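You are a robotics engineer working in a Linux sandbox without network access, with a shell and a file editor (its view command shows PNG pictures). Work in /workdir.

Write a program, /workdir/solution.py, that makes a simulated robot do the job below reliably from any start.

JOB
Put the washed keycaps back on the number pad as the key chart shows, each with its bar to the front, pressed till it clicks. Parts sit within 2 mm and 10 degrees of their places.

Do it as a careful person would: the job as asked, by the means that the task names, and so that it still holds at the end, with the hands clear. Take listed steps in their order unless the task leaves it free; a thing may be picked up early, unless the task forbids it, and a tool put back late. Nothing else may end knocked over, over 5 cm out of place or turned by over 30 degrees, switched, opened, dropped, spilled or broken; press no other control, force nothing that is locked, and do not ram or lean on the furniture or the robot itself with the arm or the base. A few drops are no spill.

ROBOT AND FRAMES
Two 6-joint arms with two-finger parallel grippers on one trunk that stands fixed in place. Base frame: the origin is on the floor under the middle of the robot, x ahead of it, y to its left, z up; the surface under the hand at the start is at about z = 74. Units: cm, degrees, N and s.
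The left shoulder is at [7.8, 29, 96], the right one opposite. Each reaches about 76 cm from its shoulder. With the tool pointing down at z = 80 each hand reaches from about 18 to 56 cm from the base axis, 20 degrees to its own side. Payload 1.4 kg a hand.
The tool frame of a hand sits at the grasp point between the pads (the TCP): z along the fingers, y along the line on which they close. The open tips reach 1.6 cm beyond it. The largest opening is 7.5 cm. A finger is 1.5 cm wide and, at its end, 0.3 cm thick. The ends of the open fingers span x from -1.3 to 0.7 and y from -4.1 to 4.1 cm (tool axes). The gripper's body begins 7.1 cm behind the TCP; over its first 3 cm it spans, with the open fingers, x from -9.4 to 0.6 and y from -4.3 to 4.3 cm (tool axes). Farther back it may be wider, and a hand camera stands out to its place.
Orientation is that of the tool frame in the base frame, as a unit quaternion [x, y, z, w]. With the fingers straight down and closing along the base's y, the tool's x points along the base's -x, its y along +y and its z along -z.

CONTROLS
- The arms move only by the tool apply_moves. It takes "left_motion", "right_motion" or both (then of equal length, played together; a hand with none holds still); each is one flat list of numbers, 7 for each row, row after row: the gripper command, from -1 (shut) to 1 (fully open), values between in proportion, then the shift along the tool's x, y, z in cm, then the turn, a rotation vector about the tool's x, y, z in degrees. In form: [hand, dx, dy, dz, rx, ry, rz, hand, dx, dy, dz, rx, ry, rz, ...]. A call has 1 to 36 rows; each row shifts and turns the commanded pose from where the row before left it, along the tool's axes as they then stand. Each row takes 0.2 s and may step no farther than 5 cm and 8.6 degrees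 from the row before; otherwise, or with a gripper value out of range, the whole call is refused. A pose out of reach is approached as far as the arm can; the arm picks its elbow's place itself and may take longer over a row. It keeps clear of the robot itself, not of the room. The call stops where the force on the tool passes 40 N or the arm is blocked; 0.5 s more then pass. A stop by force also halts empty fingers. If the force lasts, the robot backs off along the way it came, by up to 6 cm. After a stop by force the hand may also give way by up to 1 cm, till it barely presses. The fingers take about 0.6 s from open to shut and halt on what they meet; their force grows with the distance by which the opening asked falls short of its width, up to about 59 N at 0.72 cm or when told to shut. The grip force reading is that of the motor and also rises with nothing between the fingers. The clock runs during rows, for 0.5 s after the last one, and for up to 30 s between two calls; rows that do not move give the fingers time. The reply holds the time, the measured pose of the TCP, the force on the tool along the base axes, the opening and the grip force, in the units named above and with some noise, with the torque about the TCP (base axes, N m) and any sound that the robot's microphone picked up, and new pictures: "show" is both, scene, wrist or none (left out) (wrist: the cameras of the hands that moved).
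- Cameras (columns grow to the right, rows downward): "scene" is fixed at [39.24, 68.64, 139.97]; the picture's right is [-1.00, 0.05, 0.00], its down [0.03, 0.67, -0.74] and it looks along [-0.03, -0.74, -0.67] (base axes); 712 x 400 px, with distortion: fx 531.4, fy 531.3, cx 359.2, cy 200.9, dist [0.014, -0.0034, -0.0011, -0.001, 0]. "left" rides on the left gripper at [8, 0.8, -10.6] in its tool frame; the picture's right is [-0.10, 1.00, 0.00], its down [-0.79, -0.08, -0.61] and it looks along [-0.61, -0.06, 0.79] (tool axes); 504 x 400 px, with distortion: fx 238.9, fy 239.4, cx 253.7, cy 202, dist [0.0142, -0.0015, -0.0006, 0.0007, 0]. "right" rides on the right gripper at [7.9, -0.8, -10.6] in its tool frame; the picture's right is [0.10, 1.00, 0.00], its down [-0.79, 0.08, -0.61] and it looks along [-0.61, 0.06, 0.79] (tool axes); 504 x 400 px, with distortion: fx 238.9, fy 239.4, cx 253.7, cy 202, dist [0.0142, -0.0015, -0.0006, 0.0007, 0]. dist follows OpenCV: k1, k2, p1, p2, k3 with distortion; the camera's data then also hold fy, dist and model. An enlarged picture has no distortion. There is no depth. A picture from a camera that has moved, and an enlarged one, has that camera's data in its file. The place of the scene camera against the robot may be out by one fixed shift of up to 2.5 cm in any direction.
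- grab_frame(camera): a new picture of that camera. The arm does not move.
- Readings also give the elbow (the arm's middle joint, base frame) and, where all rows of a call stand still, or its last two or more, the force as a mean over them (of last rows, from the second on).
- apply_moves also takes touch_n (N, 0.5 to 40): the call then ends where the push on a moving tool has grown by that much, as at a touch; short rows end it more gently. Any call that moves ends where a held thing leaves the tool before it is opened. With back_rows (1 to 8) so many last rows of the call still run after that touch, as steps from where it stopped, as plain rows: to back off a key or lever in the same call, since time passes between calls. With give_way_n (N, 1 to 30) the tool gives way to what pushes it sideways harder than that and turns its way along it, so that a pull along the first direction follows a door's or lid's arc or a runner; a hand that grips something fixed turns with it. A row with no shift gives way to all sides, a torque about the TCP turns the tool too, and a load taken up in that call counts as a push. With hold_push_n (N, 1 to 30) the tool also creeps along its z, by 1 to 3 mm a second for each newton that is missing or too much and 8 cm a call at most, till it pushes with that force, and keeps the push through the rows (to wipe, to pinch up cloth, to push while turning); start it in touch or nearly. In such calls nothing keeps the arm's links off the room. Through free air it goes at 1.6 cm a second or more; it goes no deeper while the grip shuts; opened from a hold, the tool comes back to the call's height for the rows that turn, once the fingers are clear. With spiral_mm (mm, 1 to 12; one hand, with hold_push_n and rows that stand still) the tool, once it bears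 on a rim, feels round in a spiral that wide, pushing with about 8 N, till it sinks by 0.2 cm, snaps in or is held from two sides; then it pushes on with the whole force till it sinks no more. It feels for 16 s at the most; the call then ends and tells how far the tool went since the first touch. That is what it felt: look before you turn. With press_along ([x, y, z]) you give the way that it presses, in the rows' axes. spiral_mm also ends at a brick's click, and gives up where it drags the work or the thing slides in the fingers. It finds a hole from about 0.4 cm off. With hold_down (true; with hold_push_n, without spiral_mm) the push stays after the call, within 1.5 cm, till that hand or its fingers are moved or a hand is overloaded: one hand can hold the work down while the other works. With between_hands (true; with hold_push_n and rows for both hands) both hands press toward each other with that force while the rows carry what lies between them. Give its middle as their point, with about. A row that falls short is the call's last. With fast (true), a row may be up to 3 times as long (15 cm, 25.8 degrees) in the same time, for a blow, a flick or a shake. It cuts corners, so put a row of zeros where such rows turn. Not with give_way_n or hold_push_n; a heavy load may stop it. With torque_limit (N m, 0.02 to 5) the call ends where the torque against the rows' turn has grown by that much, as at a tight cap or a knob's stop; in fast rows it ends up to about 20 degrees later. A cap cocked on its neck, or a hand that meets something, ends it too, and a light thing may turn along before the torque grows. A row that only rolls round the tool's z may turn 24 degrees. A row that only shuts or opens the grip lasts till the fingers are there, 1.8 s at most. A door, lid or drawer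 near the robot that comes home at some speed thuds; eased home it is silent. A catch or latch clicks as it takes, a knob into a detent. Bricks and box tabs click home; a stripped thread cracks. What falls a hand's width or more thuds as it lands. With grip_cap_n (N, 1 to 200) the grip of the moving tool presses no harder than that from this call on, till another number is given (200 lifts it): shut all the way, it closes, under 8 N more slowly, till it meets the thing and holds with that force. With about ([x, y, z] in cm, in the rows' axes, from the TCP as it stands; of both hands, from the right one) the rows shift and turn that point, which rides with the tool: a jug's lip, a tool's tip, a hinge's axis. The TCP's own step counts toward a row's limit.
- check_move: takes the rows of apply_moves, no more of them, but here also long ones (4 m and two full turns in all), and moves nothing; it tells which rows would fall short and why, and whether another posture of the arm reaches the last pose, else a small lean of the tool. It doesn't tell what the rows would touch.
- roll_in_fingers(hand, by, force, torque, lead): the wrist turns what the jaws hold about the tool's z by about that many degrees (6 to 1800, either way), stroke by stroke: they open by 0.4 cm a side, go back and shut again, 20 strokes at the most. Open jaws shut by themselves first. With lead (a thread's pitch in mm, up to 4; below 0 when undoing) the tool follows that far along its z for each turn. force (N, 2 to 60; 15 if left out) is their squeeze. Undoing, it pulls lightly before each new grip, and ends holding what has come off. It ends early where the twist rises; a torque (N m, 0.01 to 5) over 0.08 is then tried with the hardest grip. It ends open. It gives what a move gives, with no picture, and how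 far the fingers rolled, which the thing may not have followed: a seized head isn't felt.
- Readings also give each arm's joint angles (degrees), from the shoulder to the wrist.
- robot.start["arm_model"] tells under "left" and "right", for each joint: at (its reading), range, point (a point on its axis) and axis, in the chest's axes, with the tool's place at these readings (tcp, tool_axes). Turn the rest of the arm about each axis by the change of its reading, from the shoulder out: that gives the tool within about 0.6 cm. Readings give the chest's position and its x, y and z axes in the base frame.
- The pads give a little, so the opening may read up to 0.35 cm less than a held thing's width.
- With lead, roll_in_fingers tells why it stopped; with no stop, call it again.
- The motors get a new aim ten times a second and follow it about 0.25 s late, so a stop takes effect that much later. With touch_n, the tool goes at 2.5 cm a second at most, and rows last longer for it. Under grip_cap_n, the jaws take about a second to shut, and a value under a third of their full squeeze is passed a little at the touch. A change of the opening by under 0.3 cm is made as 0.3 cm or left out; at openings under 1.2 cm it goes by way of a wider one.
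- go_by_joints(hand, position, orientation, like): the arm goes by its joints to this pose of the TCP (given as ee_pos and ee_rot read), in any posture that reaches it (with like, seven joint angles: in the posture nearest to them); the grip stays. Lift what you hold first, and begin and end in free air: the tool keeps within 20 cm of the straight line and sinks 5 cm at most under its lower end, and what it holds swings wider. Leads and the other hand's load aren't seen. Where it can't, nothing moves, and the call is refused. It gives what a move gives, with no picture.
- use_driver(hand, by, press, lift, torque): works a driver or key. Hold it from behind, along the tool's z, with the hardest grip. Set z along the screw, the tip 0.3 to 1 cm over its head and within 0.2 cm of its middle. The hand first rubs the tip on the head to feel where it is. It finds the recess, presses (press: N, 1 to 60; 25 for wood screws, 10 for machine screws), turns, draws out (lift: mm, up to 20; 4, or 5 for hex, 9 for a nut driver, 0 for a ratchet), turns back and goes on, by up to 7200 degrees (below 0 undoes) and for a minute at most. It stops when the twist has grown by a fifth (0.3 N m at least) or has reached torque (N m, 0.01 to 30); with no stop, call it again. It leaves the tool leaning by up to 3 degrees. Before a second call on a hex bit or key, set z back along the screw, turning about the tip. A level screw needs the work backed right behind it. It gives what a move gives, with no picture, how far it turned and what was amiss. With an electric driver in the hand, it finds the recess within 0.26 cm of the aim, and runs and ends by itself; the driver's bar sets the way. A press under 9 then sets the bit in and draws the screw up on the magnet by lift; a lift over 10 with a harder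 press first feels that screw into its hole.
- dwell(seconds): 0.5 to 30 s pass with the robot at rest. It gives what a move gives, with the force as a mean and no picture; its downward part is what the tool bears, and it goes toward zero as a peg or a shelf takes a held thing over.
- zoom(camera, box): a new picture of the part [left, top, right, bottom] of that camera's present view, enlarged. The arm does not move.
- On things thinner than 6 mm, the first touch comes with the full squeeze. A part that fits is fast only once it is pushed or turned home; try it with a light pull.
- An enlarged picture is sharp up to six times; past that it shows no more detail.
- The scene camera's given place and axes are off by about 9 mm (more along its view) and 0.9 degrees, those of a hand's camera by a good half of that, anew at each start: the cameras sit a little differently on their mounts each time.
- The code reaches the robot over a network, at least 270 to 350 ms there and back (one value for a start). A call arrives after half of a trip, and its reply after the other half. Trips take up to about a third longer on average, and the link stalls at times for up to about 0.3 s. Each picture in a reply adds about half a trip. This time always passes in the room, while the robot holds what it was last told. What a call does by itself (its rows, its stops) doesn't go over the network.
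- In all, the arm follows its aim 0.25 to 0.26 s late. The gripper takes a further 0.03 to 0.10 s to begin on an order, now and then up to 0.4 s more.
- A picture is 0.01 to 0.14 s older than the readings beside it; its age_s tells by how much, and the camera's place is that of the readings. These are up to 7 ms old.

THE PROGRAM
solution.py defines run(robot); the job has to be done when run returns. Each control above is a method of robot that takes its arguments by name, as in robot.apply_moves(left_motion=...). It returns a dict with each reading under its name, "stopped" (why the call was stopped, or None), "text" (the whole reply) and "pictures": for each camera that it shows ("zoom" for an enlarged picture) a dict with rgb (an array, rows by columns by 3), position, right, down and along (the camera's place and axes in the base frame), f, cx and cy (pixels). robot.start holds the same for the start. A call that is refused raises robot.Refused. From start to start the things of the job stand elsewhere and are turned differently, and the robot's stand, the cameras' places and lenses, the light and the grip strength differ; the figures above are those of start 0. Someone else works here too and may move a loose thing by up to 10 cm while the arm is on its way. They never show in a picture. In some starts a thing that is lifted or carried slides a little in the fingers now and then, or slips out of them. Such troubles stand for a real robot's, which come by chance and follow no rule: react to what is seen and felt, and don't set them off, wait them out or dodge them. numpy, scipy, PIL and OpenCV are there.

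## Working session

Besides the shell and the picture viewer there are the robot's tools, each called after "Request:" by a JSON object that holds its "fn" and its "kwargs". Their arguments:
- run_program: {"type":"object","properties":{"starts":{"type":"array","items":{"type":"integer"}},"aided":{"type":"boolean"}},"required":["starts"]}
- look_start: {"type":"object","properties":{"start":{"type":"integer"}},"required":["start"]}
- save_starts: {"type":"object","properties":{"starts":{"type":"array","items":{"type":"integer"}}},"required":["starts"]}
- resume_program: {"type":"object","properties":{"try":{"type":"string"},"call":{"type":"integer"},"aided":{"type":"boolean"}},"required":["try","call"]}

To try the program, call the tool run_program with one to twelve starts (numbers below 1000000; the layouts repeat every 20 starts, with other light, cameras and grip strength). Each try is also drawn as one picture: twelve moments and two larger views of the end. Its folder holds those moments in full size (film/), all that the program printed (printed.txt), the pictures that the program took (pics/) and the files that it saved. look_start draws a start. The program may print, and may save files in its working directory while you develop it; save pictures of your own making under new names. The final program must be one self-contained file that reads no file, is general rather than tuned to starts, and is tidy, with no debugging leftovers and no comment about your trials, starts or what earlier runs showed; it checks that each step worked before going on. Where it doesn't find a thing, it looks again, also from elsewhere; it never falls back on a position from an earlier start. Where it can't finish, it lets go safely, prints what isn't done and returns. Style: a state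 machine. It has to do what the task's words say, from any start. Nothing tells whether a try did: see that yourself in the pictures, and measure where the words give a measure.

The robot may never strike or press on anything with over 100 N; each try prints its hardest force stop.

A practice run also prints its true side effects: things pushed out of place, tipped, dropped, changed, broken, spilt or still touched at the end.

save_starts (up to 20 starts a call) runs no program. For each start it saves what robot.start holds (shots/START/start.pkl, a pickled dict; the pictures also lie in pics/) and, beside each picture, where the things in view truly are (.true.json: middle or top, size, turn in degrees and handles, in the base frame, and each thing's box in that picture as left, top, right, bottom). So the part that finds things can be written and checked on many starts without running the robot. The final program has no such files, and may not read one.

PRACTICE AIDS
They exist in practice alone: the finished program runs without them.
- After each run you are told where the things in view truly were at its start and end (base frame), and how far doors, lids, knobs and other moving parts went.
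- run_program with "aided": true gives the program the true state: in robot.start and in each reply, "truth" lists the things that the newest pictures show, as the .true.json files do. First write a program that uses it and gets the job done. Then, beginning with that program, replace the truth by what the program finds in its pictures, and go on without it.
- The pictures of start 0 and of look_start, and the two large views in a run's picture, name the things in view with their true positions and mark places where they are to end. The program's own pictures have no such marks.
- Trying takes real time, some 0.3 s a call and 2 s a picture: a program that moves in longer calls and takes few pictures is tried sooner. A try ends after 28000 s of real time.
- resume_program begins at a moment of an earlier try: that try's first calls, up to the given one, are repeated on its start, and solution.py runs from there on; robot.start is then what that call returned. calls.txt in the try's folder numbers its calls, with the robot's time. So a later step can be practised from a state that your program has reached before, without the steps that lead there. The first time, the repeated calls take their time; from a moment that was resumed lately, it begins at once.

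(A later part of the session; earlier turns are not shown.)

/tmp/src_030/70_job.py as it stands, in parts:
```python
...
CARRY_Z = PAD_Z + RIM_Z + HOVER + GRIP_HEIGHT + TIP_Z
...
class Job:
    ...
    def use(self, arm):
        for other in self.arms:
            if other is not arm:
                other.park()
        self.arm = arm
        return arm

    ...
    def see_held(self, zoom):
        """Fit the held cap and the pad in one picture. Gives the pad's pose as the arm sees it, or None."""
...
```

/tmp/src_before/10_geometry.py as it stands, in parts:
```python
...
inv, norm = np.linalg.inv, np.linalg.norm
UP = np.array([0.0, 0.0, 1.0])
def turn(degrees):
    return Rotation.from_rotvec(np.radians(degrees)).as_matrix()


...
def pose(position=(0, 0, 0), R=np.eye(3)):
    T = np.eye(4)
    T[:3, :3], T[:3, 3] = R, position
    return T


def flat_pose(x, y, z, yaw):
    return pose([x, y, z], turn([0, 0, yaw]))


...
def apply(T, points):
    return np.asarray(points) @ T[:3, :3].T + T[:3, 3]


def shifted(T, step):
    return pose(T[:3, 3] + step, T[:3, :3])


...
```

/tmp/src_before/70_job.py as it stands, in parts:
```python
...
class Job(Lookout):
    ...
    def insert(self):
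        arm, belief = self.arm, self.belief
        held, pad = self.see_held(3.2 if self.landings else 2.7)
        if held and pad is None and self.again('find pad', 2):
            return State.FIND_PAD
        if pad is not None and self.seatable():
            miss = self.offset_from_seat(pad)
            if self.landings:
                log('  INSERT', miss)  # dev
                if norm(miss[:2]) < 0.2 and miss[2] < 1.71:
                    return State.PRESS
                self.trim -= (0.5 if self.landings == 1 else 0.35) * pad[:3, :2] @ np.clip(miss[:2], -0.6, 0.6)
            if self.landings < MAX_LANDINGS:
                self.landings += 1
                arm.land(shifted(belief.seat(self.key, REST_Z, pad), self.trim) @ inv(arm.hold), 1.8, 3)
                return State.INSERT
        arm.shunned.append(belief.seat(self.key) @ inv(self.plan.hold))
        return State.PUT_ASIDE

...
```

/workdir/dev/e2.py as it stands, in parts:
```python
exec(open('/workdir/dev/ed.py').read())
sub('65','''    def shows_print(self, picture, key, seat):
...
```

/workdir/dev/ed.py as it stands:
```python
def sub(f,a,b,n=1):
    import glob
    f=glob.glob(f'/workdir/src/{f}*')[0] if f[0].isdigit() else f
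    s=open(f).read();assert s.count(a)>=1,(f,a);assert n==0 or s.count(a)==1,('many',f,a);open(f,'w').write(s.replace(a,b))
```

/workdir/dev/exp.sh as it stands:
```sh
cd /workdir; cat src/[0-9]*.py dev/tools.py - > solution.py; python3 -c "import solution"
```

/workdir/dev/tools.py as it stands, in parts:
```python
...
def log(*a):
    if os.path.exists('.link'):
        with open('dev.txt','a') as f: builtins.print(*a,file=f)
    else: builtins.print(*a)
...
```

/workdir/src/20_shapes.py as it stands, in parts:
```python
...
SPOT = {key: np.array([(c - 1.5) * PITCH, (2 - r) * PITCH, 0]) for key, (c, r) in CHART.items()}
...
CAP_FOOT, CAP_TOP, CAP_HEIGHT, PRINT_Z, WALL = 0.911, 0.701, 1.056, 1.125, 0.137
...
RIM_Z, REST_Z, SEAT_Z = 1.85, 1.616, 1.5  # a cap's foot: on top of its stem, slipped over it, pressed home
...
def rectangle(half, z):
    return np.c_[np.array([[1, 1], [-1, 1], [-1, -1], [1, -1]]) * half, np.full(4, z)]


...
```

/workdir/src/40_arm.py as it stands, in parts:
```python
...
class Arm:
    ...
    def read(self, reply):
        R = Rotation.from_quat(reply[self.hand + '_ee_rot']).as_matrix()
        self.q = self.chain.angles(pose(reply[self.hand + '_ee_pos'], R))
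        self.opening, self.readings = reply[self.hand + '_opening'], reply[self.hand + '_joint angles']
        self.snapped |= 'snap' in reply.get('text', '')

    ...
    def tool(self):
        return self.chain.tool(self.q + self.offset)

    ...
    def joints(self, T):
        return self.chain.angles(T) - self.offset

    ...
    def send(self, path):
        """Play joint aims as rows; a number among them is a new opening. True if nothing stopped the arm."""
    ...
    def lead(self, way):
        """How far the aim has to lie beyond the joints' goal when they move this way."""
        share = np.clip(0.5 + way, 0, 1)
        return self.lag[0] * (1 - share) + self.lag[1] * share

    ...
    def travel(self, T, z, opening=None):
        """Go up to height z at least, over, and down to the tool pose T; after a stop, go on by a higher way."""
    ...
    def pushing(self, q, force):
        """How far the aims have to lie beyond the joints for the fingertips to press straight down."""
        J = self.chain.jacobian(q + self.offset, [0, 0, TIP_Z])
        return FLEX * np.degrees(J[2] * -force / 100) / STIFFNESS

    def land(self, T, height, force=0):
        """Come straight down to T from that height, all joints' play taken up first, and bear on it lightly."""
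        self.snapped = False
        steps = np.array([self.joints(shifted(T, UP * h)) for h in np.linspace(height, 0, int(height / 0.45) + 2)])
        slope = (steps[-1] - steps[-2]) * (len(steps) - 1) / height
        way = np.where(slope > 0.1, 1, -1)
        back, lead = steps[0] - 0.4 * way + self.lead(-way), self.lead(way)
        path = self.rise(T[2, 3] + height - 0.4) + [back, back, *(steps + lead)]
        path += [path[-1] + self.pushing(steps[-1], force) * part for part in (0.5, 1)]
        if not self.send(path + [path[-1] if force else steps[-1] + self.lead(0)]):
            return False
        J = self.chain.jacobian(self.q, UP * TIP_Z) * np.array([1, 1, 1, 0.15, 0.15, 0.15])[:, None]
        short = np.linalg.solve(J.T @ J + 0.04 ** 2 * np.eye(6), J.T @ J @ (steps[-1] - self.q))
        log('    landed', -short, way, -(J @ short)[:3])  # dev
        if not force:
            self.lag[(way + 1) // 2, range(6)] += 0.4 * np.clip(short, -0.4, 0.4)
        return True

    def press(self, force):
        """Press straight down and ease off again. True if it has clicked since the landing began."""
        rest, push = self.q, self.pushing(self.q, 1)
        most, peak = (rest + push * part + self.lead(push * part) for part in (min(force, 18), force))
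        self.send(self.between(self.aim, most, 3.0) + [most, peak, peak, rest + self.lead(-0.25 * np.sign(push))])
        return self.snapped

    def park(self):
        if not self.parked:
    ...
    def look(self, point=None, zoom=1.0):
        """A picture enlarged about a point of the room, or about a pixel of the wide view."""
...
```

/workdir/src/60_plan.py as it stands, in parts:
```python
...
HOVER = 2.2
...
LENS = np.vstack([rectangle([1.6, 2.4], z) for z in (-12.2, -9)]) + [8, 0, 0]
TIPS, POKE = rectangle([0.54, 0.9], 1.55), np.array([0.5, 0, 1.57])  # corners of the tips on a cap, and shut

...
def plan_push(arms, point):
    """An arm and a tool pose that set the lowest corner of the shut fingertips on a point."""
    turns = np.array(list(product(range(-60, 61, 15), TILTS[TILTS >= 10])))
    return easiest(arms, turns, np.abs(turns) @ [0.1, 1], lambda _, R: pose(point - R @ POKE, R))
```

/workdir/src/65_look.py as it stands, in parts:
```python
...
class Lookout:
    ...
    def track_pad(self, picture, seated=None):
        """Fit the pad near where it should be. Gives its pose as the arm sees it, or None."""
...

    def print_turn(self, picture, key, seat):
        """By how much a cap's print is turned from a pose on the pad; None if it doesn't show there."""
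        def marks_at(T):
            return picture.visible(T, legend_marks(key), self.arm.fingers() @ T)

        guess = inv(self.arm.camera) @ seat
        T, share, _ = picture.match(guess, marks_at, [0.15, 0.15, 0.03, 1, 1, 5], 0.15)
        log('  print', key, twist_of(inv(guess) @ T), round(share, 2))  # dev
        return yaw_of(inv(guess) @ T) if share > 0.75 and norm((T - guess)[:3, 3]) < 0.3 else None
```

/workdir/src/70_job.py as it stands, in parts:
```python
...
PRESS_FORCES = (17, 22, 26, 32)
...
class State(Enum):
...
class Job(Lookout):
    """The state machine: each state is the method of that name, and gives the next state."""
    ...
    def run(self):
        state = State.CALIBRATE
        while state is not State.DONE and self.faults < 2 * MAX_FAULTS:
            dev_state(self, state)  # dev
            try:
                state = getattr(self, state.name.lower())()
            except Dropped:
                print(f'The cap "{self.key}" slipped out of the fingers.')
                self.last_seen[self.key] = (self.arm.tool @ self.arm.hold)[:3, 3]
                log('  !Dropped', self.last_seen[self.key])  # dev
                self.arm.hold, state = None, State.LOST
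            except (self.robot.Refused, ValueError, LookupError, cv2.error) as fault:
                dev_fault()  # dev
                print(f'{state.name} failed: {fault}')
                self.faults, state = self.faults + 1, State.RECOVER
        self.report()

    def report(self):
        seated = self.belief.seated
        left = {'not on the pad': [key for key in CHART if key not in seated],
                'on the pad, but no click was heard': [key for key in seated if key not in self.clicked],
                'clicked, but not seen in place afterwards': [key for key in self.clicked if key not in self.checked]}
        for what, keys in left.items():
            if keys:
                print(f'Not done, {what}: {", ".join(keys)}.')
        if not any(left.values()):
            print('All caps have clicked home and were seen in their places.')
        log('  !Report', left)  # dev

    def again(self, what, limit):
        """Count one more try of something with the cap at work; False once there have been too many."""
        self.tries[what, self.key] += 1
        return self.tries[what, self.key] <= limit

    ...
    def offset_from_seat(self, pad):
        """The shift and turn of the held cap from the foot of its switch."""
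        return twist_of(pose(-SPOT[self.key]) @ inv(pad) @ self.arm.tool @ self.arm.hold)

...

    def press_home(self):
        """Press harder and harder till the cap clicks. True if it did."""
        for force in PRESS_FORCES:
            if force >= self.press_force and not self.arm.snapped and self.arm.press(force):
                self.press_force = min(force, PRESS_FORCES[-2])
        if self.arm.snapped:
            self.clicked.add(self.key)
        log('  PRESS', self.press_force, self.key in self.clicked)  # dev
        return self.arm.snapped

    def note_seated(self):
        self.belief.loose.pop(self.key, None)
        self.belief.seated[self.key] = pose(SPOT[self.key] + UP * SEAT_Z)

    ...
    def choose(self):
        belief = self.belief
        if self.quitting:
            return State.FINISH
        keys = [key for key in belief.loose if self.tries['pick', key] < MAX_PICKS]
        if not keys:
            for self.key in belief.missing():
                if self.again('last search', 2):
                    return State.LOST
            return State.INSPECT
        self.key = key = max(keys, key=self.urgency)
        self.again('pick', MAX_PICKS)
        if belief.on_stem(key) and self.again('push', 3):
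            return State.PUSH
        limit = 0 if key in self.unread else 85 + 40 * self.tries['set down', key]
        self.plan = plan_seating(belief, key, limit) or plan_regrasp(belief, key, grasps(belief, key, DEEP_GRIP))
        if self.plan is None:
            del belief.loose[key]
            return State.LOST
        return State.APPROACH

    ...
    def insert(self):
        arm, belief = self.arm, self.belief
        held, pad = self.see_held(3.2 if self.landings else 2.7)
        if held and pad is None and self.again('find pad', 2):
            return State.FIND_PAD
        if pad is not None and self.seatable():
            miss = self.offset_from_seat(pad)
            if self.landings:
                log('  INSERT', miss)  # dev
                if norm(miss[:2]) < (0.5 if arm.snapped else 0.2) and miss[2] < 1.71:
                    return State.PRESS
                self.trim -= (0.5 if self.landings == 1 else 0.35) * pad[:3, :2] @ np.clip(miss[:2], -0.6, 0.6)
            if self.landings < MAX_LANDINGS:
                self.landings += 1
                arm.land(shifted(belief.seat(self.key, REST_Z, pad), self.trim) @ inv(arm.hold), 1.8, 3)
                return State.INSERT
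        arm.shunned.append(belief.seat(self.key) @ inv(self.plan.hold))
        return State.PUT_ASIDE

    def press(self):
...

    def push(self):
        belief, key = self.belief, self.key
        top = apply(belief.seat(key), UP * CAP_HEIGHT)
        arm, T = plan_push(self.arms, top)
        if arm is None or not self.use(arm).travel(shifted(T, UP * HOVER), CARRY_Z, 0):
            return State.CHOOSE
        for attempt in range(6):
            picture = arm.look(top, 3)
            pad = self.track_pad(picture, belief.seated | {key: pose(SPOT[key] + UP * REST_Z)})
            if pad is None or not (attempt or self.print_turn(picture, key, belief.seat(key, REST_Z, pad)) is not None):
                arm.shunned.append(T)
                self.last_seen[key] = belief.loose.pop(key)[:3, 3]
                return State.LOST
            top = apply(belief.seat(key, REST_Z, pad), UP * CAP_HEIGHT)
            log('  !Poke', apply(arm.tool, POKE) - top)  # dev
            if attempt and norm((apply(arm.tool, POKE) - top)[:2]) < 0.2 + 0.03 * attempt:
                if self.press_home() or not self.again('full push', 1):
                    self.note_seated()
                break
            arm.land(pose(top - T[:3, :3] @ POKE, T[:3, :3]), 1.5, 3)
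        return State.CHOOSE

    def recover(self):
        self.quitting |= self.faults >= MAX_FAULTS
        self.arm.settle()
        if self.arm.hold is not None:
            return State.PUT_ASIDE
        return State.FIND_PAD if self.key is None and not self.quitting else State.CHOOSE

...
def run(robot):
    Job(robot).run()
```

Request:
{"fn": "run_program", "kwargs": {"starts": [5007,4106,2000], "aided": true}}

```text
start 5007: the program ran to its end; ended at 1226 s after 640 calls; force stops 0; side effects: none; picture: runs/044_start5007/film.png
truly, at the start (base frame, cm): number pad middle [50.3, 4.2, 74.7], turned 173.0 degrees; lock keycap middle [49.9, -6.6, 74.5], turned -71.0 degrees; slash keycap middle [32.4, -9.5, 74.5], turned -104.0 degrees; star keycap middle [60.8, 5.4, 74.5], turned 107.0 degrees; minus keycap middle [52.2, 20.9, 74.5], turned -104.0 degrees; seven keycap middle [37.2, -7.1, 74.5], turned -142.0 degrees; eight keycap middle [58.2, 13.2, 74.5], turned -115.0 degrees; nine keycap middle [35.9, -3.1, 74.5], turned -99.0 degrees; plus keycap middle [38.5, 7.1, 74.5], turned -118.0 degrees; four keycap middle [58.5, 17.5, 74.5], turned -99.0 degrees; five keycap middle [54.3, -10.8, 74.5], turned -88.0 degrees; six keycap middle [58.2, -11.7, 74.5], turned -85.0 degrees; one keycap middle [61.5, -2.1, 74.5], turned -108.0 degrees; two keycap middle [39.2, -16.4, 74.5], turned -137.0 degrees; three keycap middle [59.9, 22.7, 74.5], turned -105.0 degrees; enter keycap middle [39.9, 13.2, 74.5], turned -102.0 degrees
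truly, at the end (base frame, cm): number pad middle [49.4, 3.8, 74.7], turned -180.0 degrees; lock keycap middle [52.3, 0.0, 76.3], turned 180.0 degrees; slash keycap middle [50.4, 0.0, 76.3], turned -179.0 degrees; star keycap middle [48.5, 0.0, 76.3], turned 179.0 degrees; minus keycap middle [46.6, 0.0, 76.3], turned 175.0 degrees; seven keycap middle [52.3, 1.9, 76.3], turned -179.0 degrees; eight keycap middle [50.4, 1.9, 76.3], turned -179.0 degrees; nine keycap middle [48.5, 1.9, 76.3], turned -180.0 degrees; plus keycap middle [46.5, 2.8, 76.3], turned -178.0 degrees; four keycap middle [52.3, 3.8, 76.3], turned -180.0 degrees; five keycap middle [50.4, 3.8, 76.3], turned -175.0 degrees; six keycap middle [48.4, 3.8, 76.3], turned -178.0 degrees; one keycap middle [52.3, 5.7, 76.3], turned -180.0 degrees; two keycap middle [50.3, 5.7, 76.3], turned 178.0 degrees; three keycap middle [48.4, 5.7, 76.3], turned 180.0 degrees; enter keycap middle [46.5, 6.6, 76.3], turned -177.0 degrees
The cap "minus" slipped out of the fingers.
The cap "star" slipped out of the fingers.
Not done, on the pad, but no click was heard: minus, seven, five.

start 4106: the program ran to its end; ended at 1215 s after 664 calls; force stops 0; side effects: none; picture: runs/044_start4106/film.png
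truly, at the start (base frame, cm): number pad middle [53.5, 15.0, 74.7], turned -90.0 degrees; lock keycap middle [52.9, 5.7, 74.5], turned 59.0 degrees; slash keycap middle [47.2, -12.2, 74.5], turned -45.0 degrees; star keycap middle [62.5, 21.1, 74.5], turned -139.0 degrees; minus keycap middle [36.6, 30.5, 74.5], turned -99.0 degrees; seven keycap middle [45.4, 1.2, 74.5], turned -174.0 degrees; eight keycap middle [54.4, 37.8, 74.5], turned -27.0 degrees; nine keycap middle [36.9, 5.1, 74.5], turned -92.0 degrees; plus keycap middle [37.0, 19.7, 74.5], turned -86.0 degrees; four keycap middle [64.3, 26.4, 74.5], turned -102.0 degrees; five keycap middle [48.8, -5.5, 74.5], turned -117.0 degrees; six keycap middle [49.6, -0.2, 74.5], turned -85.0 degrees; one keycap middle [61.4, 7.4, 74.5], turned 19.0 degrees; two keycap middle [61.4, 0.8, 74.5], turned -125.0 degrees; three keycap middle [70.3, 34.7, 74.5], turned -69.0 degrees; enter keycap middle [49.9, 26.2, 74.5], turned -108.0 degrees
truly, at the end (base frame, cm): number pad middle [53.5, 14.8, 74.7], turned -88.0 degrees; lock keycap middle [57.2, 17.8, 76.3], turned -94.0 degrees; slash keycap middle [57.3, 15.9, 76.3], turned -90.0 degrees; star keycap middle [57.3, 14.0, 76.3], turned -88.0 degrees; minus keycap middle [57.4, 12.1, 76.3], turned -85.0 degrees; seven keycap middle [55.3, 17.7, 76.3], turned -93.0 degrees; eight keycap middle [55.4, 15.8, 76.3], turned -85.0 degrees; nine keycap middle [55.4, 13.9, 76.3], turned -87.0 degrees; plus keycap middle [54.5, 12.0, 76.3], turned -84.0 degrees; four keycap middle [53.4, 17.7, 76.3], turned -88.0 degrees; five keycap middle [53.5, 15.8, 76.3], turned -92.0 degrees; six keycap middle [53.5, 13.9, 76.3], turned -85.0 degrees; one keycap middle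 [51.5, 17.6, 76.3], turned -87.0 degrees; two keycap middle [51.6, 15.7, 76.3], turned -88.0 degrees; three keycap middle [51.6, 13.8, 76.3], turned -89.0 degrees; enter keycap middle [50.7, 11.9, 76.3], turned -87.0 degrees
The cap "eight" slipped out of the fingers.
Not done, on the pad, but no click was heard: lock, seven, plus, five, dot.

start 2000: the program ran to its end; ended at 1768 s after 821 calls; force stops 0; side effects: none; picture: runs/044_start2000/film.png
truly, at the start (base frame, cm): number pad middle [48.5, 5.0, 74.7], turned -90.0 degrees; lock keycap middle [39.6, 0.9, 74.5], turned -57.0 degrees; slash keycap middle [45.7, -8.4, 74.5], turned -91.0 degrees; star keycap middle [40.3, 17.8, 74.5], turned -68.0 degrees; minus keycap middle [36.8, 26.2, 74.5], turned -72.0 degrees; seven keycap middle [51.2, -6.4, 74.5], turned -27.0 degrees; eight keycap middle [58.1, 23.3, 74.5], turned -100.0 degrees; nine keycap middle [30.0, -7.2, 74.5], turned -62.0 degrees; plus keycap middle [34.1, 7.1, 74.5], turned -98.0 degrees; four keycap middle [55.6, 12.7, 74.5], turned -93.0 degrees; five keycap middle [54.7, -12.1, 74.5], turned -80.0 degrees; six keycap middle [38.9, -3.8, 74.5], turned -64.0 degrees; one keycap middle [55.8, -3.2, 74.5], turned -73.0 degrees; two keycap middle [45.5, -24.0, 74.5], turned -11.0 degrees; three keycap middle [53.9, 22.4, 74.5], turned -109.0 degrees; enter keycap middle [50.9, 27.0, 74.5], turned -128.0 degrees
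truly, at the end (base frame, cm): number pad middle [48.6, 5.1, 74.7], turned -85.0 degrees; lock keycap middle [52.1, 8.3, 76.3], turned -84.0 degrees; slash keycap middle [52.3, 6.4, 76.3], turned -83.0 degrees; star keycap middle [52.4, 4.5, 76.3], turned -86.0 degrees; minus keycap middle [52.6, 2.6, 76.3], turned -86.0 degrees; seven keycap middle [50.2, 8.1, 76.3], turned -85.0 degrees; eight keycap middle [50.4, 6.2, 76.4], turned -84.0 degrees; nine keycap middle [50.5, 4.3, 76.3], turned -86.0 degrees; plus keycap middle [49.7, 2.3, 76.3], turned -85.0 degrees; four keycap middle [48.3, 8.0, 76.3], turned -86.0 degrees; five keycap middle [48.5, 6.1, 76.3], turned -86.0 degrees; six keycap middle [48.6, 4.2, 76.3], turned -85.0 degrees; one keycap middle [46.4, 7.8, 76.3], turned -86.0 degrees; two keycap middle [46.6, 5.9, 76.3], turned -80.0 degrees; three keycap middle [46.7, 4.0, 76.3], turned -87.0 degrees; enter keycap middle [45.9, 2.0, 76.3], turned -85.0 degrees
The cap "eight" slipped out of the fingers.
The cap "eight" slipped out of the fingers.
The cap "eight" slipped out of the fingers.
The cap "six" slipped out of the fingers.
Not done, not on the pad: eight.
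Not done, on the pad, but no click was heard: two.
```

```bash
cd /workdir; for d in runs/044*; do echo $d; grep -E 'TW|Sabot|PRESS|snap' $d/dev.txt | cut -c1-110 | awk '{printf "%s |", $0; if (/PRESS/) print ""}' | sed 's/np.float64//g; s/  */ /g'; done
```

```text
runs/044_start2000
84 PRESS minus 76 |
 !Sabotage 2.0 -9.7 | TW0 minus -11.786163912998237 | TW minus (0.55, 12, (-11.8), (11.8), (-90.7)) -> -0.6 pad -90.7 False | TEXT 101 ['heard: snap'] | PRESS 17 True |
111 PRESS star 114 |
 !Sabotage 0.4 -12.1 | TW0 star -7.8364262224754775 | TW star (0, 4, (-7.8), (7.7), (-91.1)) -> -0.4 pad -91.2 False | TEXT 128 ['heard: snap'] | PRESS 17 True |
141 PRESS slash 155 |
 !Sabotage 0.2 12.9 | TW0 slash 2.188999830152213 | TEXT 151 ['heard: snap'] | PRESS 17 True |
160 PRESS lock 183 |
 !Sabotage -0.7 9.1 | TW0 lock 9.251024665906897 | TW lock (0, 4, (9.3), (-8.8), (-90.0)) -> 1.4 pad -90.0 False | TEXT 176 ['heard: snap'] | PRESS 22 True |
185 PRESS nine 223 |
 !Sabotage 0.1 -9.6 | TW0 nine -7.534407503572075 | TW nine (0, 4, (-7.5), (7.3), (-89.8)) -> 1.6 pad -89.9 False | TEXT 221 ['heard: snap'] | PRESS 22 True |
232 PRESS eight 298 |
 !Sabotage 0.4 -11.8 | TW0 eight -7.192087960463996 | TW eight (0, 12, (-7.2), (7.1), (-90.5)) -> 2.0 pad -90.5 False |359 PRESS seven 591 |
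 !Sabotage -0.8 11.7 | TW0 seven 10.582329037596226 | TW seven (0.55, 12, (10.6), (-10.3), (-90.8)) -> 0.6 pad -90.8 False | TEXT 376 ['heard: snap'] | PRESS 22 True |
387 PRESS plus 632 |
 !Sabotage -0.5 13.0 | TW0 plus 4.410332396190889 | TW plus (0.55, 12, (4.4), (-3.8), (-89.6)) -> 0.3 pad -89.4 False | TEXT 404 ['heard: snap'] | PRESS 22 True |
453 PRESS six 775 |
 !Sabotage 0.1 12.0 | TW0 six 8.599133248979106 | TW six (0, 12, (8.6), (-8.5), (-89.3)) -> 0.1 pad -89.2 False | TEXT 470 ['heard: snap'] | PRESS 22 True |
483 PRESS five 829 |
 !Sabotage 0.8 -13.4 | TW0 five -3.9619450482024132 | TW five (0.55, 12, (-4.0), (3.6), (-88.7)) -> -0.2 pad -88.7 False | TEXT 502 ['heard: snap'] | PRESS 22 True |
513 PRESS four 878 |
 !Sabotage -0.3 -11.9 | TW0 four -9.316308700584392 | TW four (0.55, 4, (-9.3), (8.9), (-88.8)) -> -0.5 pad -88.9 False | TEXT 528 ['heard: snap'] | PRESS 22 True |
539 PRESS three 923 |
 !Sabotage -0.4 -11.1 | TW0 three -9.241863606108057 | TW three (0, 4, (-9.2), (8.6), (-88.8)) -> -2.1 pad -88.8 False | TEXT 554 ['heard: snap'] | PRESS 22 True |
571 PRESS two 972 |
 !Sabotage -2.3 9.8 | TW0 two 6.660607884963586 | TEXT 583 ['heard: snap'] | TW two (0, 12, (6.7), (-6.2), (-88.6)) -> 5.6 pad -88.6 True | TW two (0.55, 4, (5.6), (-5.3), (-88.6)) -> 5.6 pad -88.6 False | PRESS 22 False |
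 PRESS 22 False |
621 PRESS one 1052 |
 !Sabotage 0.9 -13.4 | TW0 one -4.892664995551049 | TW one (0.55, 12, (-4.9), (4.7), (-89.2)) -> -0.3 pad -89.3 False | TEXT 640 ['heard: snap'] | PRESS 22 True |
649 PRESS enter 1091 |
 !Sabotage -0.1 13.8 | TW0 enter 4.230545969791767 | TW enter (0.55, 4, (4.2), (-3.9), (-87.3)) -> 0.0 pad -87.1 False | TEXT 666 ['heard: snap'] | PRESS 22 True |
677 PRESS dot 1136 |
 !Sabotage -1.1 -11.6 | TW0 dot -9.738867851530982 | TW dot (0.55, 4, (-9.7), (9.2), (-86.2)) -> -1.0 pad -86.2 False | TEXT 694 ['heard: snap'] | PRESS 26 True |
709 PRESS zero 1193 |
 !Sabotage -0.0 11.0 | TW0 zero 4.67788999218595 | TW zero (0, 4, (4.7), (-4.3), (-85.9)) -> 3.5 pad -85.9 False | TEXT 729 ['heard: snap'] | PRESS 26 True |
runs/044_start4106
63 PRESS minus 60 |
 !Sabotage 0.7 9.5 | TW0 minus 7.016748367639345 | TW minus (0, 4, (7.0), (-6.8), (-88.8)) -> 1.6 pad -88.8 False | TEXT 80 ['heard: snap'] | PRESS 26 True |
97 PRESS star 101 |
 !Sabotage 0.5 9.9 | TW0 star 4.929565420411306 | TW star (0.55, 4, (4.9), (-4.7), (-89.6)) -> -0.4 pad -89.6 False | TEXT 116 ['heard: snap'] | PRESS 26 True |
125 PRESS slash 142 |
 !Sabotage -0.6 -9.5 | TW0 slash -2.078767076258161 | TEXT 137 ['heard: snap'] | PRESS 26 True |
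164 PRESS lock 203 |
 !Sabotage -0.5 -9.0 | TW0 lock -11.270038762717999 | TEXT 174 ['heard: snap'] | TW lock (0, 12, (-11.3), (11.2), (-90.7)) -> -6.4 pad -90.7 True | TW lock (0, 12, (-6.4), (6.1), (-90.8)) -> -6.5 pad -90.8 False | PRESS 26 False |
 PRESS 26 False |
206 PRESS nine 270 |
 !Sabotage 0.2 -9.3 | TW0 nine -6.485710609919813 | TW nine (0.55, 4, (-6.5), (6.2), (-90.9)) -> -0.5 pad -90.9 False | TEXT 226 ['heard: snap', 'stopped in row 9 (left hand): the arm was blocked (hand on something outside); th | PRESS 26 True |
 TEXT 248 ['heard: snap'] | PRESS 26 True |
257 PRESS seven 380 |
 !Sabotage -0.1 -11.2 | TW0 seven -6.174109037543118 | TEXT 271 ['heard: snap'] | TW seven (0.55, 12, (-6.2), (5.9), (-91.8)) -> -4.6 pad -91.8 True | TW seven (0.55, 4, (-4.6), (4.3), (-91.9)) -> -4.6 pad -91.9 False | PRESS 26 False |
 PRESS 26 False |
303 PRESS plus 449 |
 !Sabotage 0.6 11.4 | TW0 plus 5.13901999840755 | TEXT 317 ['heard: snap'] | TW plus (0, 12, (5.1), (-5.1), (-91.3)) -> 3.6 pad -91.3 True | TW plus (0, 12, (3.6), (-3.3), (-91.3)) -> 3.9 pad -91.3 False | PRESS 26 False |
 PRESS 26 False |
353 PRESS six 516 |
 !Sabotage -0.2 9.7 | TW0 six 3.290425083893016 | TEXT 363 ['heard: snap'] | PRESS 26 True |
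374 PRESS five 544 |
 !Sabotage 0.2 -12.9 | TW0 five -6.686110652142877 | TEXT 386 ['heard: snap'] | TW five (0.55, 12, (-6.7), (6.5), (-91.3)) -> -3.7 pad -91.3 True | TW five (0, 12, (-3.7), (3.2), (-91.3)) -> -3.6 pad -91.3 False | PRESS 26 False |
 PRESS 26 False |
418 PRESS four 612 |
 !Sabotage -0.4 12.4 | TW0 four 4.418421582754314 | TW four (0.55, 12, (4.4), (-4.1), (-90.8)) -> -0.2 pad -90.7 False | TEXT 433 ['heard: snap'] | PRESS 26 True |
458 PRESS three 667 |
 !Sabotage 0.0 10.3 | TW0 three 9.471558983107405 | TW three (0.55, 4, (9.5), (-9.1), (-90.6)) -> -0.8 pad -90.5 False | TEXT 477 ['heard: snap'] | PRESS 26 True |
506 PRESS two 734 |
 !Sabotage -0.0 -10.1 | TW0 two -10.721789172248252 | TW two (0.55, 4, (-10.7), (10.4), (-90.5)) -> -0.4 pad -90.5 False | TEXT 521 ['heard: snap'] | PRESS 26 True |
530 PRESS one 772 |
 !Sabotage 2.0 11.4 | TW0 one 9.044513166223977 | TW one (0, 12, (9.0), (-8.7), (-91.0)) -> 0.4 pad -91.0 False | TEXT 547 ['heard: snap'] | PRESS 26 True |
556 PRESS enter 813 |
 !Sabotage -0.4 -9.5 | TW0 enter -8.10717965099711 | TW enter (0, 4, (-8.1), (7.9), (-90.8)) -> 0.6 pad -90.8 False | TEXT 571 ['heard: snap'] | PRESS 26 True |
580 PRESS dot 854 |
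 !Sabotage -1.0 12.5 | TW0 dot 8.989186429164151 | TEXT 588 ['heard: snap'] | TW dot (0.55, 12, (9.0), (-8.2), (-89.4)) -> 6.0 pad -89.2 True | TW dot (0, 4, (6.0), (-5.6), (-89.2)) -> 6.2 pad -89.2 False | PRESS 26 False |
 PRESS 26 False |
646 PRESS zero 962 |
 !Sabotage -0.0 10.6 | TW0 zero 4.460717549836819 | TW zero (0.55, 12, (4.5), (-4.1), (-88.6)) -> 0.9 pad -88.4 False | TEXT 661 ['heard: snap'] | PRESS 26 True |
runs/044_start5007
74 PRESS minus 68 |
 !Sabotage 0.1 -10.8 | TW0 minus -6.95482055432551 | TEXT 84 ['heard: snap'] | TW minus (0, 12, (-7.0), (6.7), (174.7)) -> -6.6 pad 174.7 True | TW minus (0, 12, (-6.6), (6.1), (174.7)) -> -6.6 pad 174.7 False | PRESS 17 False |
 PRESS 17 False |
 TEXT 137 ['heard: snap', 'stopped in row 9 (left hand): the arm was blocked (hand on something outside); th | PRESS 26 True |
151 PRESS slash 206 |
 !Sabotage -0.5 -10.0 | TW0 slash None |183 PRESS slash 278 |
 TEXT 184 ['heard: snap'] | PRESS 26 True |
194 PRESS lock 299 |
 !Sabotage 0.4 10.1 | TW0 lock None |233 PRESS lock 382 |
 TEXT 234 ['heard: snap'] | PRESS 26 True |
244 PRESS nine 399 |
 !Sabotage 0.3 11.5 | TW0 nine 8.414333182541714 | TW nine (0.55, 4, (8.4), (-8.5), (175.3)) -> -1.2 pad 175.3 False | TEXT 273 ['heard: snap'] | PRESS 26 True |
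 TEXT 285 ['heard: snap'] |286 PRESS eight 466 |
 PRESS 26 True |
296 PRESS seven 480 |
 !Sabotage -1.4 11.2 | TW0 seven 4.700140426994576 | TEXT 306 ['heard: snap'] | TW seven (0.55, 12, (4.7), (-4.2), (174.9)) -> 1.0 pad 174.9 True | PRESS 26 False |
 PRESS 26 False |
335 PRESS plus 534 |
 !Sabotage -0.3 10.2 | TW0 plus 2.8004083956511416 | TEXT 349 ['heard: snap'] | PRESS 26 True |
375 PRESS six 589 |
 !Sabotage 0.5 11.0 | TW0 six 7.577100718561532 | TW six (0.55, 4, (7.6), (-7.4), (175.7)) -> 1.5 pad 175.8 False | TEXT 390 ['heard: snap'] | PRESS 26 True |
401 PRESS five 623 |
 !Sabotage -0.1 13.9 | TW0 five 8.434270805709179 | TEXT 411 ['heard: snap'] | TW five (0, 12, (8.4), (-8.3), (176.1)) -> 5.4 pad 176.2 True | TW five (0, 4, (5.4), (-5.0), (176.2)) -> 5.4 pad 176.2 False | PRESS 26 False |
 PRESS 26 False |
441 PRESS four 676 |
 !Sabotage 0.4 12.7 | TW0 four 10.17297761007741 | TW four (0.55, 12, (10.2), (-10.0), (175.5)) -> -0.1 pad 175.5 False | TEXT 456 ['heard: snap'] | PRESS 26 True |
481 PRESS three 724 |
 !Sabotage -1.8 -12.5 | TW0 three -7.781292129084027 | TW three (0.55, 12, (-7.8), (7.6), (176.4)) -> -0.4 pad 176.4 False | TEXT 496 ['heard: snap'] | PRESS 26 True |
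509 PRESS two 765 |
 !Sabotage -0.0 -13.3 | TW0 two -3.217683222531218 | TEXT 519 ['heard: snap'] | PRESS 26 True |
 TEXT 539 ['heard: snap'] |540 PRESS one 816 |
 PRESS 26 True |
554 PRESS enter 840 |
 !Sabotage -0.7 10.2 | TW0 enter 2.497549015356866 | TEXT 566 ['heard: snap'] | PRESS 26 True |
577 PRESS dot 883 |
 !Sabotage -0.9 10.6 | TW0 dot 6.9443927715649245 | TW dot (0.55, 12, (6.9), (-6.6), (179.9)) -> 0.7 pad 180.0 False | TEXT 598 ['heard: snap'] | PRESS 26 True |
619 PRESS zero 955 |
 !Sabotage 1.1 9.8 | TW0 zero 2.789963040807403 | TEXT 637 ['heard: snap'] | PRESS 26 True |
```

```bash
cd /workdir; awk '/^232 PRESS/,/^345 /' runs/044_start2000/dev.txt | grep -v -E 'pad miss|landed|capmiss' | cut -c1-170 | head -190; grep -n 'eight' runs/044_start2000/dev.txt | tail -40 | cut -c1-100 | tr '\n' '|'
```

```text
232 PRESS eight 298
  held [-0.   -0.31  0.1   0.89  0.67  0.28] 1.0 1.51
  pad 0.99
  !Sabotage 0.4 -11.8
234 RELEASE eight 301
235 FREE eight 303
  rose 2.08
235 CHOOSE eight 303
235 PUSH eight 303
  pad 0.94
  print eight [-0.02 -0.03 -0.    0.26 -0.07 -7.19] 1.0
  TW0 eight -7.192087960463996
  pad 0.96
  pad 0.96
  pad 0.98
  pad 0.98
  pad 0.97
  print eight [ 0.03  0.02  0.    0.18 -0.16  2.01] 1.0
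  TW eight (0, 12, np.float64(-7.2), np.float64(7.1), np.float64(-90.5)) -> 2.0 pad -90.5 False
  pad 0.96
  print eight [ 0.03  0.02  0.    0.22 -0.08  1.94] 1.0
  !Poke [ 0.17 -0.16  1.83]
  pad 0.96
  !Poke [ 0.32 -0.19  0.08]
  pad 0.96
  !Poke [ 0.16 -0.28  0.09]
  pad 0.95
  !Poke [ 0.19 -0.39  0.08]
  pad 0.96
  !Poke [ 0.02 -0.39  0.08]
  pad 0.95
  !Poke [ 0.18 -0.45  0.07]
261 CHOOSE eight 343
261 PUSH eight 343
  pad 0.96
  print eight [ 0.04  0.02 -0.    0.25 -0.02  2.81] 1.0
  !Poke [-0.01 -0.22  1.26]
  pad 0.96
  !Poke [ 0.34 -0.15  0.09]
  pad 0.96
  !Poke [ 0.19 -0.33  0.08]
  pad 0.95
  !Poke [ 0.27 -0.45  0.07]
  pad 0.95
  !Poke [ 0.13 -0.45  0.08]
  pad 0.95
  !Poke [ 0.22 -0.39  0.07]
274 CHOOSE eight 362
274 PUSH eight 362
  pad 0.97
  print eight [ 0.03  0.01 -0.    0.24 -0.1   4.81] 1.0
  !Poke [-0.12 -0.36  1.06]
  pad 0.97
  !Poke [ 0.28 -0.3   0.09]
  pad 0.95
  !Poke [ 0.25 -0.57  0.05]
  pad 0.94
  !Poke [ 0.11 -0.67  0.06]
  pad 0.96
  !Poke [ 0.02 -0.59  0.06]
  pad 0.95
  !Poke [ 0.04 -0.56  0.05]
287 CHOOSE eight 381
  seating cost 85.0
  regrasp cost 267.8
287 APPROACH eight 382
  plan left tilt 30 regrasp 0 [49.13  5.96 75.82]
  pad 0.9
  fallen 53 (array([49.21,  5.93, 76.34]), 1)
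289 GRASP eight 389
  at grasp [ 0.14 -0.47  0.17]
  at grasp [ 0.3  -0.48  0.13]
  at grasp [ 0.23 -0.31  0.07]
  at grasp [-0.04 -0.21 -0.02]
  shut 1.48
294 CARRY eight 400
   TEXT 295 ['stopped in row 3 (left hand): the held thing left the tool; the commanded pose is now the measured one']
  !Dropped [49.43  5.68 77.69]
296 LOST eight 402
296 SEARCH eight 402
  pad 0.94
  read dot 0.6 star 0.52
  fallen 22 (array([67.82, -2.54, 75.  ]), 33)
  read dot 0.53 enter 0.49
  fallen 20 (array([ 63.24, -20.12,  74.9 ]), 33)
  read dot 0.64 four 0.54
  fallen -91 (array([ 71.73, -26.98,  74.44]), 180)
  fallen 56 (array([49.3 ,  5.9 , 76.29]), 1)
  fallen 7 (array([42.7 ,  2.88, 75.77]), 102)
  fallen -3 (array([53.76,  7.77, 75.19]), 50)
  fallen 3 (array([53.88, 12.43, 75.05]), 102)
  fallen -3 (array([46.14,  8.89, 77.04]), 94)
  fallen 25 (array([54.65, 12.63, 74.53]), 0)
  fallen -1 (array([51.72, -0.75, 76.74]), 97)
  fallen -13 (array([44.1 ,  1.24, 76.6 ]), 75)
  fallen 29 (array([54.7 , -3.32, 74.38]), 0)
  pad 0.89
  fallen 59 (array([49.28,  5.91, 76.31]), 1)
304 SEARCH eight 444
304 CHOOSE eight 444
  seating cost 85.0
  regrasp cost 244.0
304 APPROACH eight 445
  plan left tilt 45 regrasp 1 [49.29  5.92 75.78]
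  pad 0.89
  fallen 49 (array([49.24,  5.91, 76.33]), 1)
306 GRASP eight 451
  at grasp [-0.01  0.18  0.41]
  at grasp [-0.07  0.2   0.43]
  at grasp [-0.07  0.2   0.44]
  at grasp [0.09 0.26 0.41]
  shut 0.0
  !Missed 0.0
311 RELEASE eight 460
312 FREE eight 461
  rose 1.98
312 CHOOSE eight 461
  seating cost 85.0
  regrasp cost 260.3
312 APPROACH eight 462
  plan left tilt 35 regrasp 1 [49.25  5.9  75.8 ]
  pad 0.9
  fallen 52 (array([49.21,  5.77, 76.3 ]), 1)
314 GRASP eight 466
  at grasp [-0.05  0.41  0.49]
  at grasp [-0.11  0.27  0.32]
  at grasp [-0.12  0.18  0.36]
  at grasp [-0.06  0.05  0.18]
  shut 1.38
319 CARRY eight 474
   TEXT 320 ['stopped in row 3 (left hand): the held thing left the tool; the commanded pose is now the measured one']
  !Dropped [49.12  6.17 78.22]
321 LOST eight 475
321 SEARCH eight 475
  pad 0.94
  read dot 0.6 six 0.5
  fallen 22 (array([68.  , -2.25, 75.02]), 31)
  read dot 0.65 four 0.56
  fallen -91 (array([ 73.49, -28.3 ,  74.76]), 0)
  fallen 56 (array([49.27,  5.87, 76.29]), 1)
  fallen 5 (array([45.17,  9.05, 76.8 ]), 102)
  fallen -7 (array([52.43,  6.24, 76.79]), 52)
  fallen -5 (array([47.03,  8.87, 76.74]), 100)
  fallen 6 (array([45.53,  9.15, 76.28]), 101)
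  fallen 20 (array([54.58, 12.65, 74.53]), 0)
  fallen 8 (array([48.93,  4.1 , 76.98]), 0)
  fallen -4 (array([43.25,  1.2 , 76.19]), 102)
  fallen 11 (array([53.87, -2.46, 75.58]), 59)
  pad 0.91
  fallen 55 (array([49.27,  5.86, 76.32]), 1)
328 SEARCH eight 510
328 CHOOSE eight 510
  seating cost 85.0
  regrasp cost 262.6
328 APPROACH eight 511
  plan left tilt 35 regrasp 1 [49.28  5.87 75.79]
  pad 0.89
  fallen 46 (array([49.25,  5.86, 76.33]), 1)
330 GRASP eight 518
  at grasp [-0.01  0.18  0.36]
  at grasp [ 0.19 -0.02  0.39]
  at grasp [0.25 0.01 0.37]
  at grasp [0.2  0.12 0.34]
  shut 1.4
335 CARRY eight 528
   TEXT 336 ['stopped in row 3 (left hand): the held thing left the tool; the commanded pose is now the measured one']
  !Dropped [49.12  6.06 78.31]
337 LOST eight 530
337 SEARCH eight 530
  pad 0.94
  read dot 0.68 slash 0.5
  fallen 22 (array([68.02, -2.31, 75.05]), 31)
  read dot 0.5 three 0.42
  fallen 20 (array([ 63.36, -19.67,  75.02]), 150)
  read dot 0.69 eight 0.67
  fallen -18 (array([ 69.77, -17.02,  74.56]), 117)
  read dot 0.66 four 0.55
  fallen -91 (array([ 73.32, -28.05,  74.97]), 0)
  fallen 58 (array([49.24,  5.89, 76.29]), 1)
  fallen 5 (array([45.13,  7.84, 76.2 ]), 102)
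  fallen -4 (array([54.15,  8.95, 75.14]), 97)
  fallen -8 (array([52.72, 11.82, 76.02]), 102)
  fallen 7 (array([43.76,  9.41, 76.21]), 102)
  fallen 21 (array([54.61, 12.66, 74.5 ]), 0)
  fallen 5 (array([48.92,  3.95, 76.6 ]), 0)
  fallen -7 (array([42.44,  4.02, 75.76]), 102)
  fallen 28 (array([54.63, -3.27, 74.39]), 0)
  pad 0.91
  fallen 59 (array([49.25,  5.88, 76.29]), 1)
346 SEARCH eight 574
1658:752 CHOOSE eight 1323|1661:752 APPROACH eight 1323|1667:754 CHOOSE eight 1329|1670:754 APPROACH eight 1329|1676:756 CHOOSE eight 1334|1679:756 APPROACH eight 1334|1685:758 CHOOSE eight 1341|1688:758 APPROACH eight 1342|1693:760 GRASP eight 1349|1704:765 RELEASE eight 1363|1705:766 FREE eight 1364|1707:766 CHOOSE eight 1364|1710:766 APPROACH eight 1365|1715:770 GRASP eight 1372|1726:775 RELEASE eight 1386|1727:776 FREE eight 1388|1729:776 CHOOSE eight 1388|1732:776 APPROACH eight 1389|1737:780 GRASP eight 1396|1749:786 RELEASE eight 1410|1750:787 FREE eight 1411|1752:787 CHOOSE eight 1411|1755:787 APPROACH eight 1411|1760:789 LOST eight 1414|1761:789 SEARCH eight 1414|1782:797 SEARCH eight 1447|1783:797 CHOOSE eight 1447|1786:797 APPROACH eight 1448|1791:799 LOST eight 1452|1792:799 SEARCH eight 1452|1815:808 SEARCH eight 1494|1816:808 CHOOSE eight 1494|1819:808 APPROACH eight 1494|1824:810 LOST eight 1500|1825:810 SEARCH eight 1500|1846:818 SEARCH eight 1540|1847:818 CHOOSE eight 1540|1848:818 INSPECT eight 1540|1867:820 FINISH eight 1542|1868:  !Report {'not on the pad': ['eight'], 'on the pad, but no click was heard': ['two'], 'clicked|
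```

```bash
cd /workdir; cat > dev/e3.py <<'E'
exec(open('/workdir/dev/ed.py').read())
sub('40','''        self.snapped = False
        steps =''','''        steps =''')
sub('40','''        """Press straight down and ease off again. True if it has clicked since the landing began."""''','''        """Press straight down and ease off again."""''')
sub('40','''        return self.snapped

''','''
    def spin(self, point, degrees, force):
        """Bear lightly on a point under the fingertips and turn about the vertical through it."""
        push = self.pushing(self.q, force)
        aims = [self.joints(pose(point, turn(UP * degrees * part)) @ pose(-point) @ self.tool) + push
                for part in (0, 0, 0.33, 0.66, 1, 1)]
        self.send([q + self.lead(aims[-1] - self.q) for q in aims] + [aims[-1] - push])

''')
sub('60',"TIPS, POKE = rectangle([0.54, 0.9], 1.55), np.array([0.5, 0, 1.57])  # corners of the tips on a cap, and shut",
"""TIPS = rectangle([0.54, 0.9], 1.55)  # the corners of the fingertips that hold a cap
POKE, POKE_OPENING = np.array([0.5, 0, 1.57]), 0.5  # where the fingertips touch a cap's top, and how far apart""")
sub('60','set the lowest corner of the shut fingertips on a point','set the lowest edge of the fingertips on a point')
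sub('65','''    def print_turn(self''','''    def see_on_stem(self):
        """A picture of the cap that sits on its stem, and its place as the arm sees it, or None."""
        belief, key = self.belief, self.key
        picture = self.arm.look(apply(belief.seat(key), UP * CAP_HEIGHT), 3)
        pad = self.track_pad(picture, belief.seated | {key: pose(SPOT[key] + UP * REST_Z)})
        return picture, None if pad is None else belief.seat(key, REST_Z, pad)

    def print_turn(self''')
sub('70','''                self.faults, state = self.faults + 1, State.RECOVER
''','''                self.faults, state = self.faults + 1, State.RECOVER
            self.has_clicked()
''')
sub('70','''[key for key in self.clicked if key not in self.checked]}''','''[key for key in seated if key in self.clicked - self.checked]}''')
sub('70',"'clicked, but not seen in place afterwards'","'clicked, but not seen in its place'")
a=open('/workdir/src/70_job.py').read()
i=a.index('    def press_home(self):');j=a.index('    def note_seated')
a=a[:i]+'''    def fingers_on_top(self, T, seat):
        """Set the fingertips on the middle of a cap that sits on its stem. True if they got there."""
        arm, trim = self.arm, np.zeros(3)
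        for attempt in range(5):
            arm.land(pose(apply(seat, UP * CAP_HEIGHT) + trim - T[:3, :3] @ POKE, T[:3, :3]), 1.5, 3)
            _, seat = self.see_on_stem()
            if seat is None:
                break
            miss = apply(arm.tool, POKE) - apply(seat, UP * CAP_HEIGHT)
            log('  !Poke', miss)  # dev
            if norm(miss[:2]) < 0.22 + 0.03 * attempt:
                return True
            trim[:2] -= 0.5 * np.clip(miss[:2], -0.6, 0.6)
        return False

    def has_clicked(self):
        """Whether the cap at work has been heard to click since it was last set on its switch."""
        if self.arm.snapped:
            self.arm.snapped = False
            self.clicked.add(self.key)
        return self.key in self.clicked

    def press_home(self):
        """Press harder and harder till the cap clicks. True if it did."""
        for force in PRESS_FORCES[PRESS_FORCES.index(self.press_force):]:
            self.arm.press(force)
            if self.has_clicked():
                self.press_force = min(force, PRESS_FORCES[-2])
                break
        log('  PRESS', self.press_force, self.key in self.clicked)  # dev
        return self.key in self.clicked

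'''+a[j:]
i=a.index('    def push(self):');j=a.index('    def recover')
a=a[:i]+'''    def push(self):
        """A cap sits on its stem with the hand off it: turn it square with the fingertips and press it home."""
        belief, key = self.belief, self.key
        arm, T = plan_push(self.arms, apply(belief.seat(key), UP * CAP_HEIGHT))
        if arm is None or not self.use(arm).travel(shifted(T, UP * HOVER), CARRY_Z, POKE_OPENING):
            return State.CHOOSE
        picture, seat = self.see_on_stem()
        askew = None if seat is None else self.print_turn(picture, key, seat)
        if askew is None:
            self.last_seen[key] = belief.loose.pop(key)[:3, 3]
        elif self.fingers_on_top(T, seat):
            if abs(askew) > 3:
                arm.spin(apply(arm.tool, POKE), -askew, 4)
            if self.press_home() or not self.again('full push', 2):
                self.note_seated()
                return State.CHOOSE
        arm.shunned.append(T)
        return State.CHOOSE if key in belief.loose else State.LOST

'''+a[j:]
open('/workdir/src/70_job.py','w').write(a)
sub('70',"self.again('push', 3)","self.again('push', 6)")
sub('70','''                    return State.LOST
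            return State.INSPECT''','''                    return State.LOST
            for self.key in belief.seated.keys() - self.clicked:
                if self.again('last push', 2):
                    belief.loose[self.key] = belief.pad @ belief.seated.pop(self.key)
                    return State.PUSH
            return State.INSPECT''')
sub('70','''        if held and pad is None and self.again('find pad', 2):''','''        if self.landings and self.has_clicked() and (pad is None or norm(self.offset_from_seat(pad)[:2]) < 0.8):
            self.note_seated()
            return State.RELEASE
        if held and pad is None and self.again('find pad', 2):''')
sub('70',"if norm(miss[:2]) < (0.5 if arm.snapped else 0.2) and miss[2] < 1.71:","if norm(miss[:2]) < 0.2 and miss[2] < 1.71:")
sub('70','''                self.landings += 1
''','''                self.landings += 1
                self.clicked.discard(self.key)
''')
E
python3 dev/e3.py; cat > dev/sab3.py <<'E'
def experiment(robot):
    rng=np.random.default_rng(int(abs(robot.start['left_ee_pos'][0])*1000+abs(robot.start['right_ee_pos'][1])*100));done=set();press=Job.press
    def sab(j):
        a=j.arm
        if j.key not in done:
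            done.add(j.key)
            _,pad=j.see_held(3.2)
            if pad is not None:
                yaw=j.offset_from_seat(pad)[5];want=rng.choice([-1,1])*rng.uniform(6,13)
                C=a.tool@a.hold;T=a.chain.tool(a.aim+a.offset);c=C[:3,3]
                path=[a.joints(pose(c)@flat_pose(0,0,0,(want-yaw)*f)@pose(-c)@T) for f in(.33,.66,1,1)]
                a.hold=None;a.send(path);log('  !Sabotage',round(yaw,1),round(want,1))
                j.belief.loose[j.key]=j.belief.seat(j.key);return State.RELEASE
        return press(j)
    Job.press=sab;Job(robot).run()
E
bash dev/exp.sh < dev/sab3.py; awk '/^151 PRESS/,/^183 /' runs/044_start5007/dev.txt | grep -v -E 'pad miss|landed|capmiss' | cut -c1-150 | head -40;  awk '/^194 PRESS/,/^233 /' runs/044_start5007/dev.txt | grep -v -E 'pad miss|landed|capmiss' | cut -c1-150 | head -40
```

```text
151 PRESS slash 206
  held [-0.05  0.    0.16 -0.54  1.34 -1.22] 1.0 1.51
  pad 0.9
  !Sabotage -0.5 -10.0
153 RELEASE slash 211
154 FREE slash 213
  rose 1.84
154 CHOOSE slash 213
154 PUSH slash 213
  pad 0.83
  print slash [-0.03  0.08  0.    0.02 -0.08 -3.24] 0.25
  TW0 slash None
  pad 0.82
  print slash [-0.02  0.07  0.    0.05 -0.1  -2.66] 0.25
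160 LOST slash 221
160 SEARCH slash 221
  pad 0.89
  fallen 19 (array([50.87,  0.93, 76.07]), 141)
  fallen -91 (array([50.79,  7.29, 76.1 ]), 102)
  fallen 6 (array([48.31, -4.38, 76.28]), 127)
  fallen 0 
  fallen 0 
  fallen 0 
  fallen 8 (array([43.39,  2.71, 74.83]), 102)
  fallen 9 (array([43.91,  8.95, 75.61]), 102)
  fallen -1 (array([47.96, -4.48, 75.89]), 101)
  pad 0.77
  fallen 44 (array([50.29,  0.93, 76.31]), 29)
165 SEARCH slash 244
165 CHOOSE slash 244
  seating cost 85.0
  regrasp cost 132.1
165 APPROACH slash 245
  plan left tilt 25 regrasp 29 [50.33  1.18 75.84]
  pad 0.77
  fallen 44 (array([50.36,  1.02, 76.26]), 29)
167 GRASP slash 251
  at grasp [0.01 0.13 0.32]
  shut 1.78
169 CARRY slash 257
194 PRESS lock 299
  held [ 0.03  0.    0.1  -0.52  1.04 -0.68] 0.98 1.49
  pad 0.87
  !Sabotage 0.4 10.1
196 RELEASE lock 303
197 FREE lock 305
  rose 1.67
197 CHOOSE lock 305
197 PUSH lock 305
  pad 0.82
  print lock [-0.32 -0.41  0.03  0.7   0.23  4.16] 0.24
  TW0 lock None
  pad 0.82
  print lock [-0.46 -0.43  0.03  0.55 -0.01  5.5 ] 0.24
201 LOST lock 309
201 SEARCH lock 309
  pad 0.94
  read dot 0.73 enter 0.71
  fallen -91 (array([63.42, 18.85, 74.9 ]), 0)
  fallen 27 (array([52.73,  1.36, 76.3 ]), 27)
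  fallen -91 (array([50.7 ,  7.05, 75.89]), 102)
  fallen -91 (array([49.03, -6.96, 74.37]), 102)
  fallen -11 (array([54.68,  1.49, 74.36]), 179)
  fallen 0 
  fallen -91 (array([58.96, -1.69, 75.68]), 0)
  fallen 11 (array([49.  ,  1.54, 77.52]), 123)
  fallen 5 (array([47.02,  9.2 , 77.08]), 101)
  fallen 8 (array([43.15, -6.37, 74.94]), 180)
  pad 0.87
  fallen 30 (array([52.72,  1.37, 76.32]), 28)
207 SEARCH lock 341
207 CHOOSE lock 341
  seating cost 85.0
  regrasp cost 95.3
207 APPROACH lock 342
  plan left tilt 20 regrasp 28 [52.48  1.41 75.85]
  pad 0.85
  fallen 54 (array([52.64,  1.29, 76.33]), 28)
211 GRASP lock 350
  at grasp [-0.09 -0.01 -0.2 ]
```

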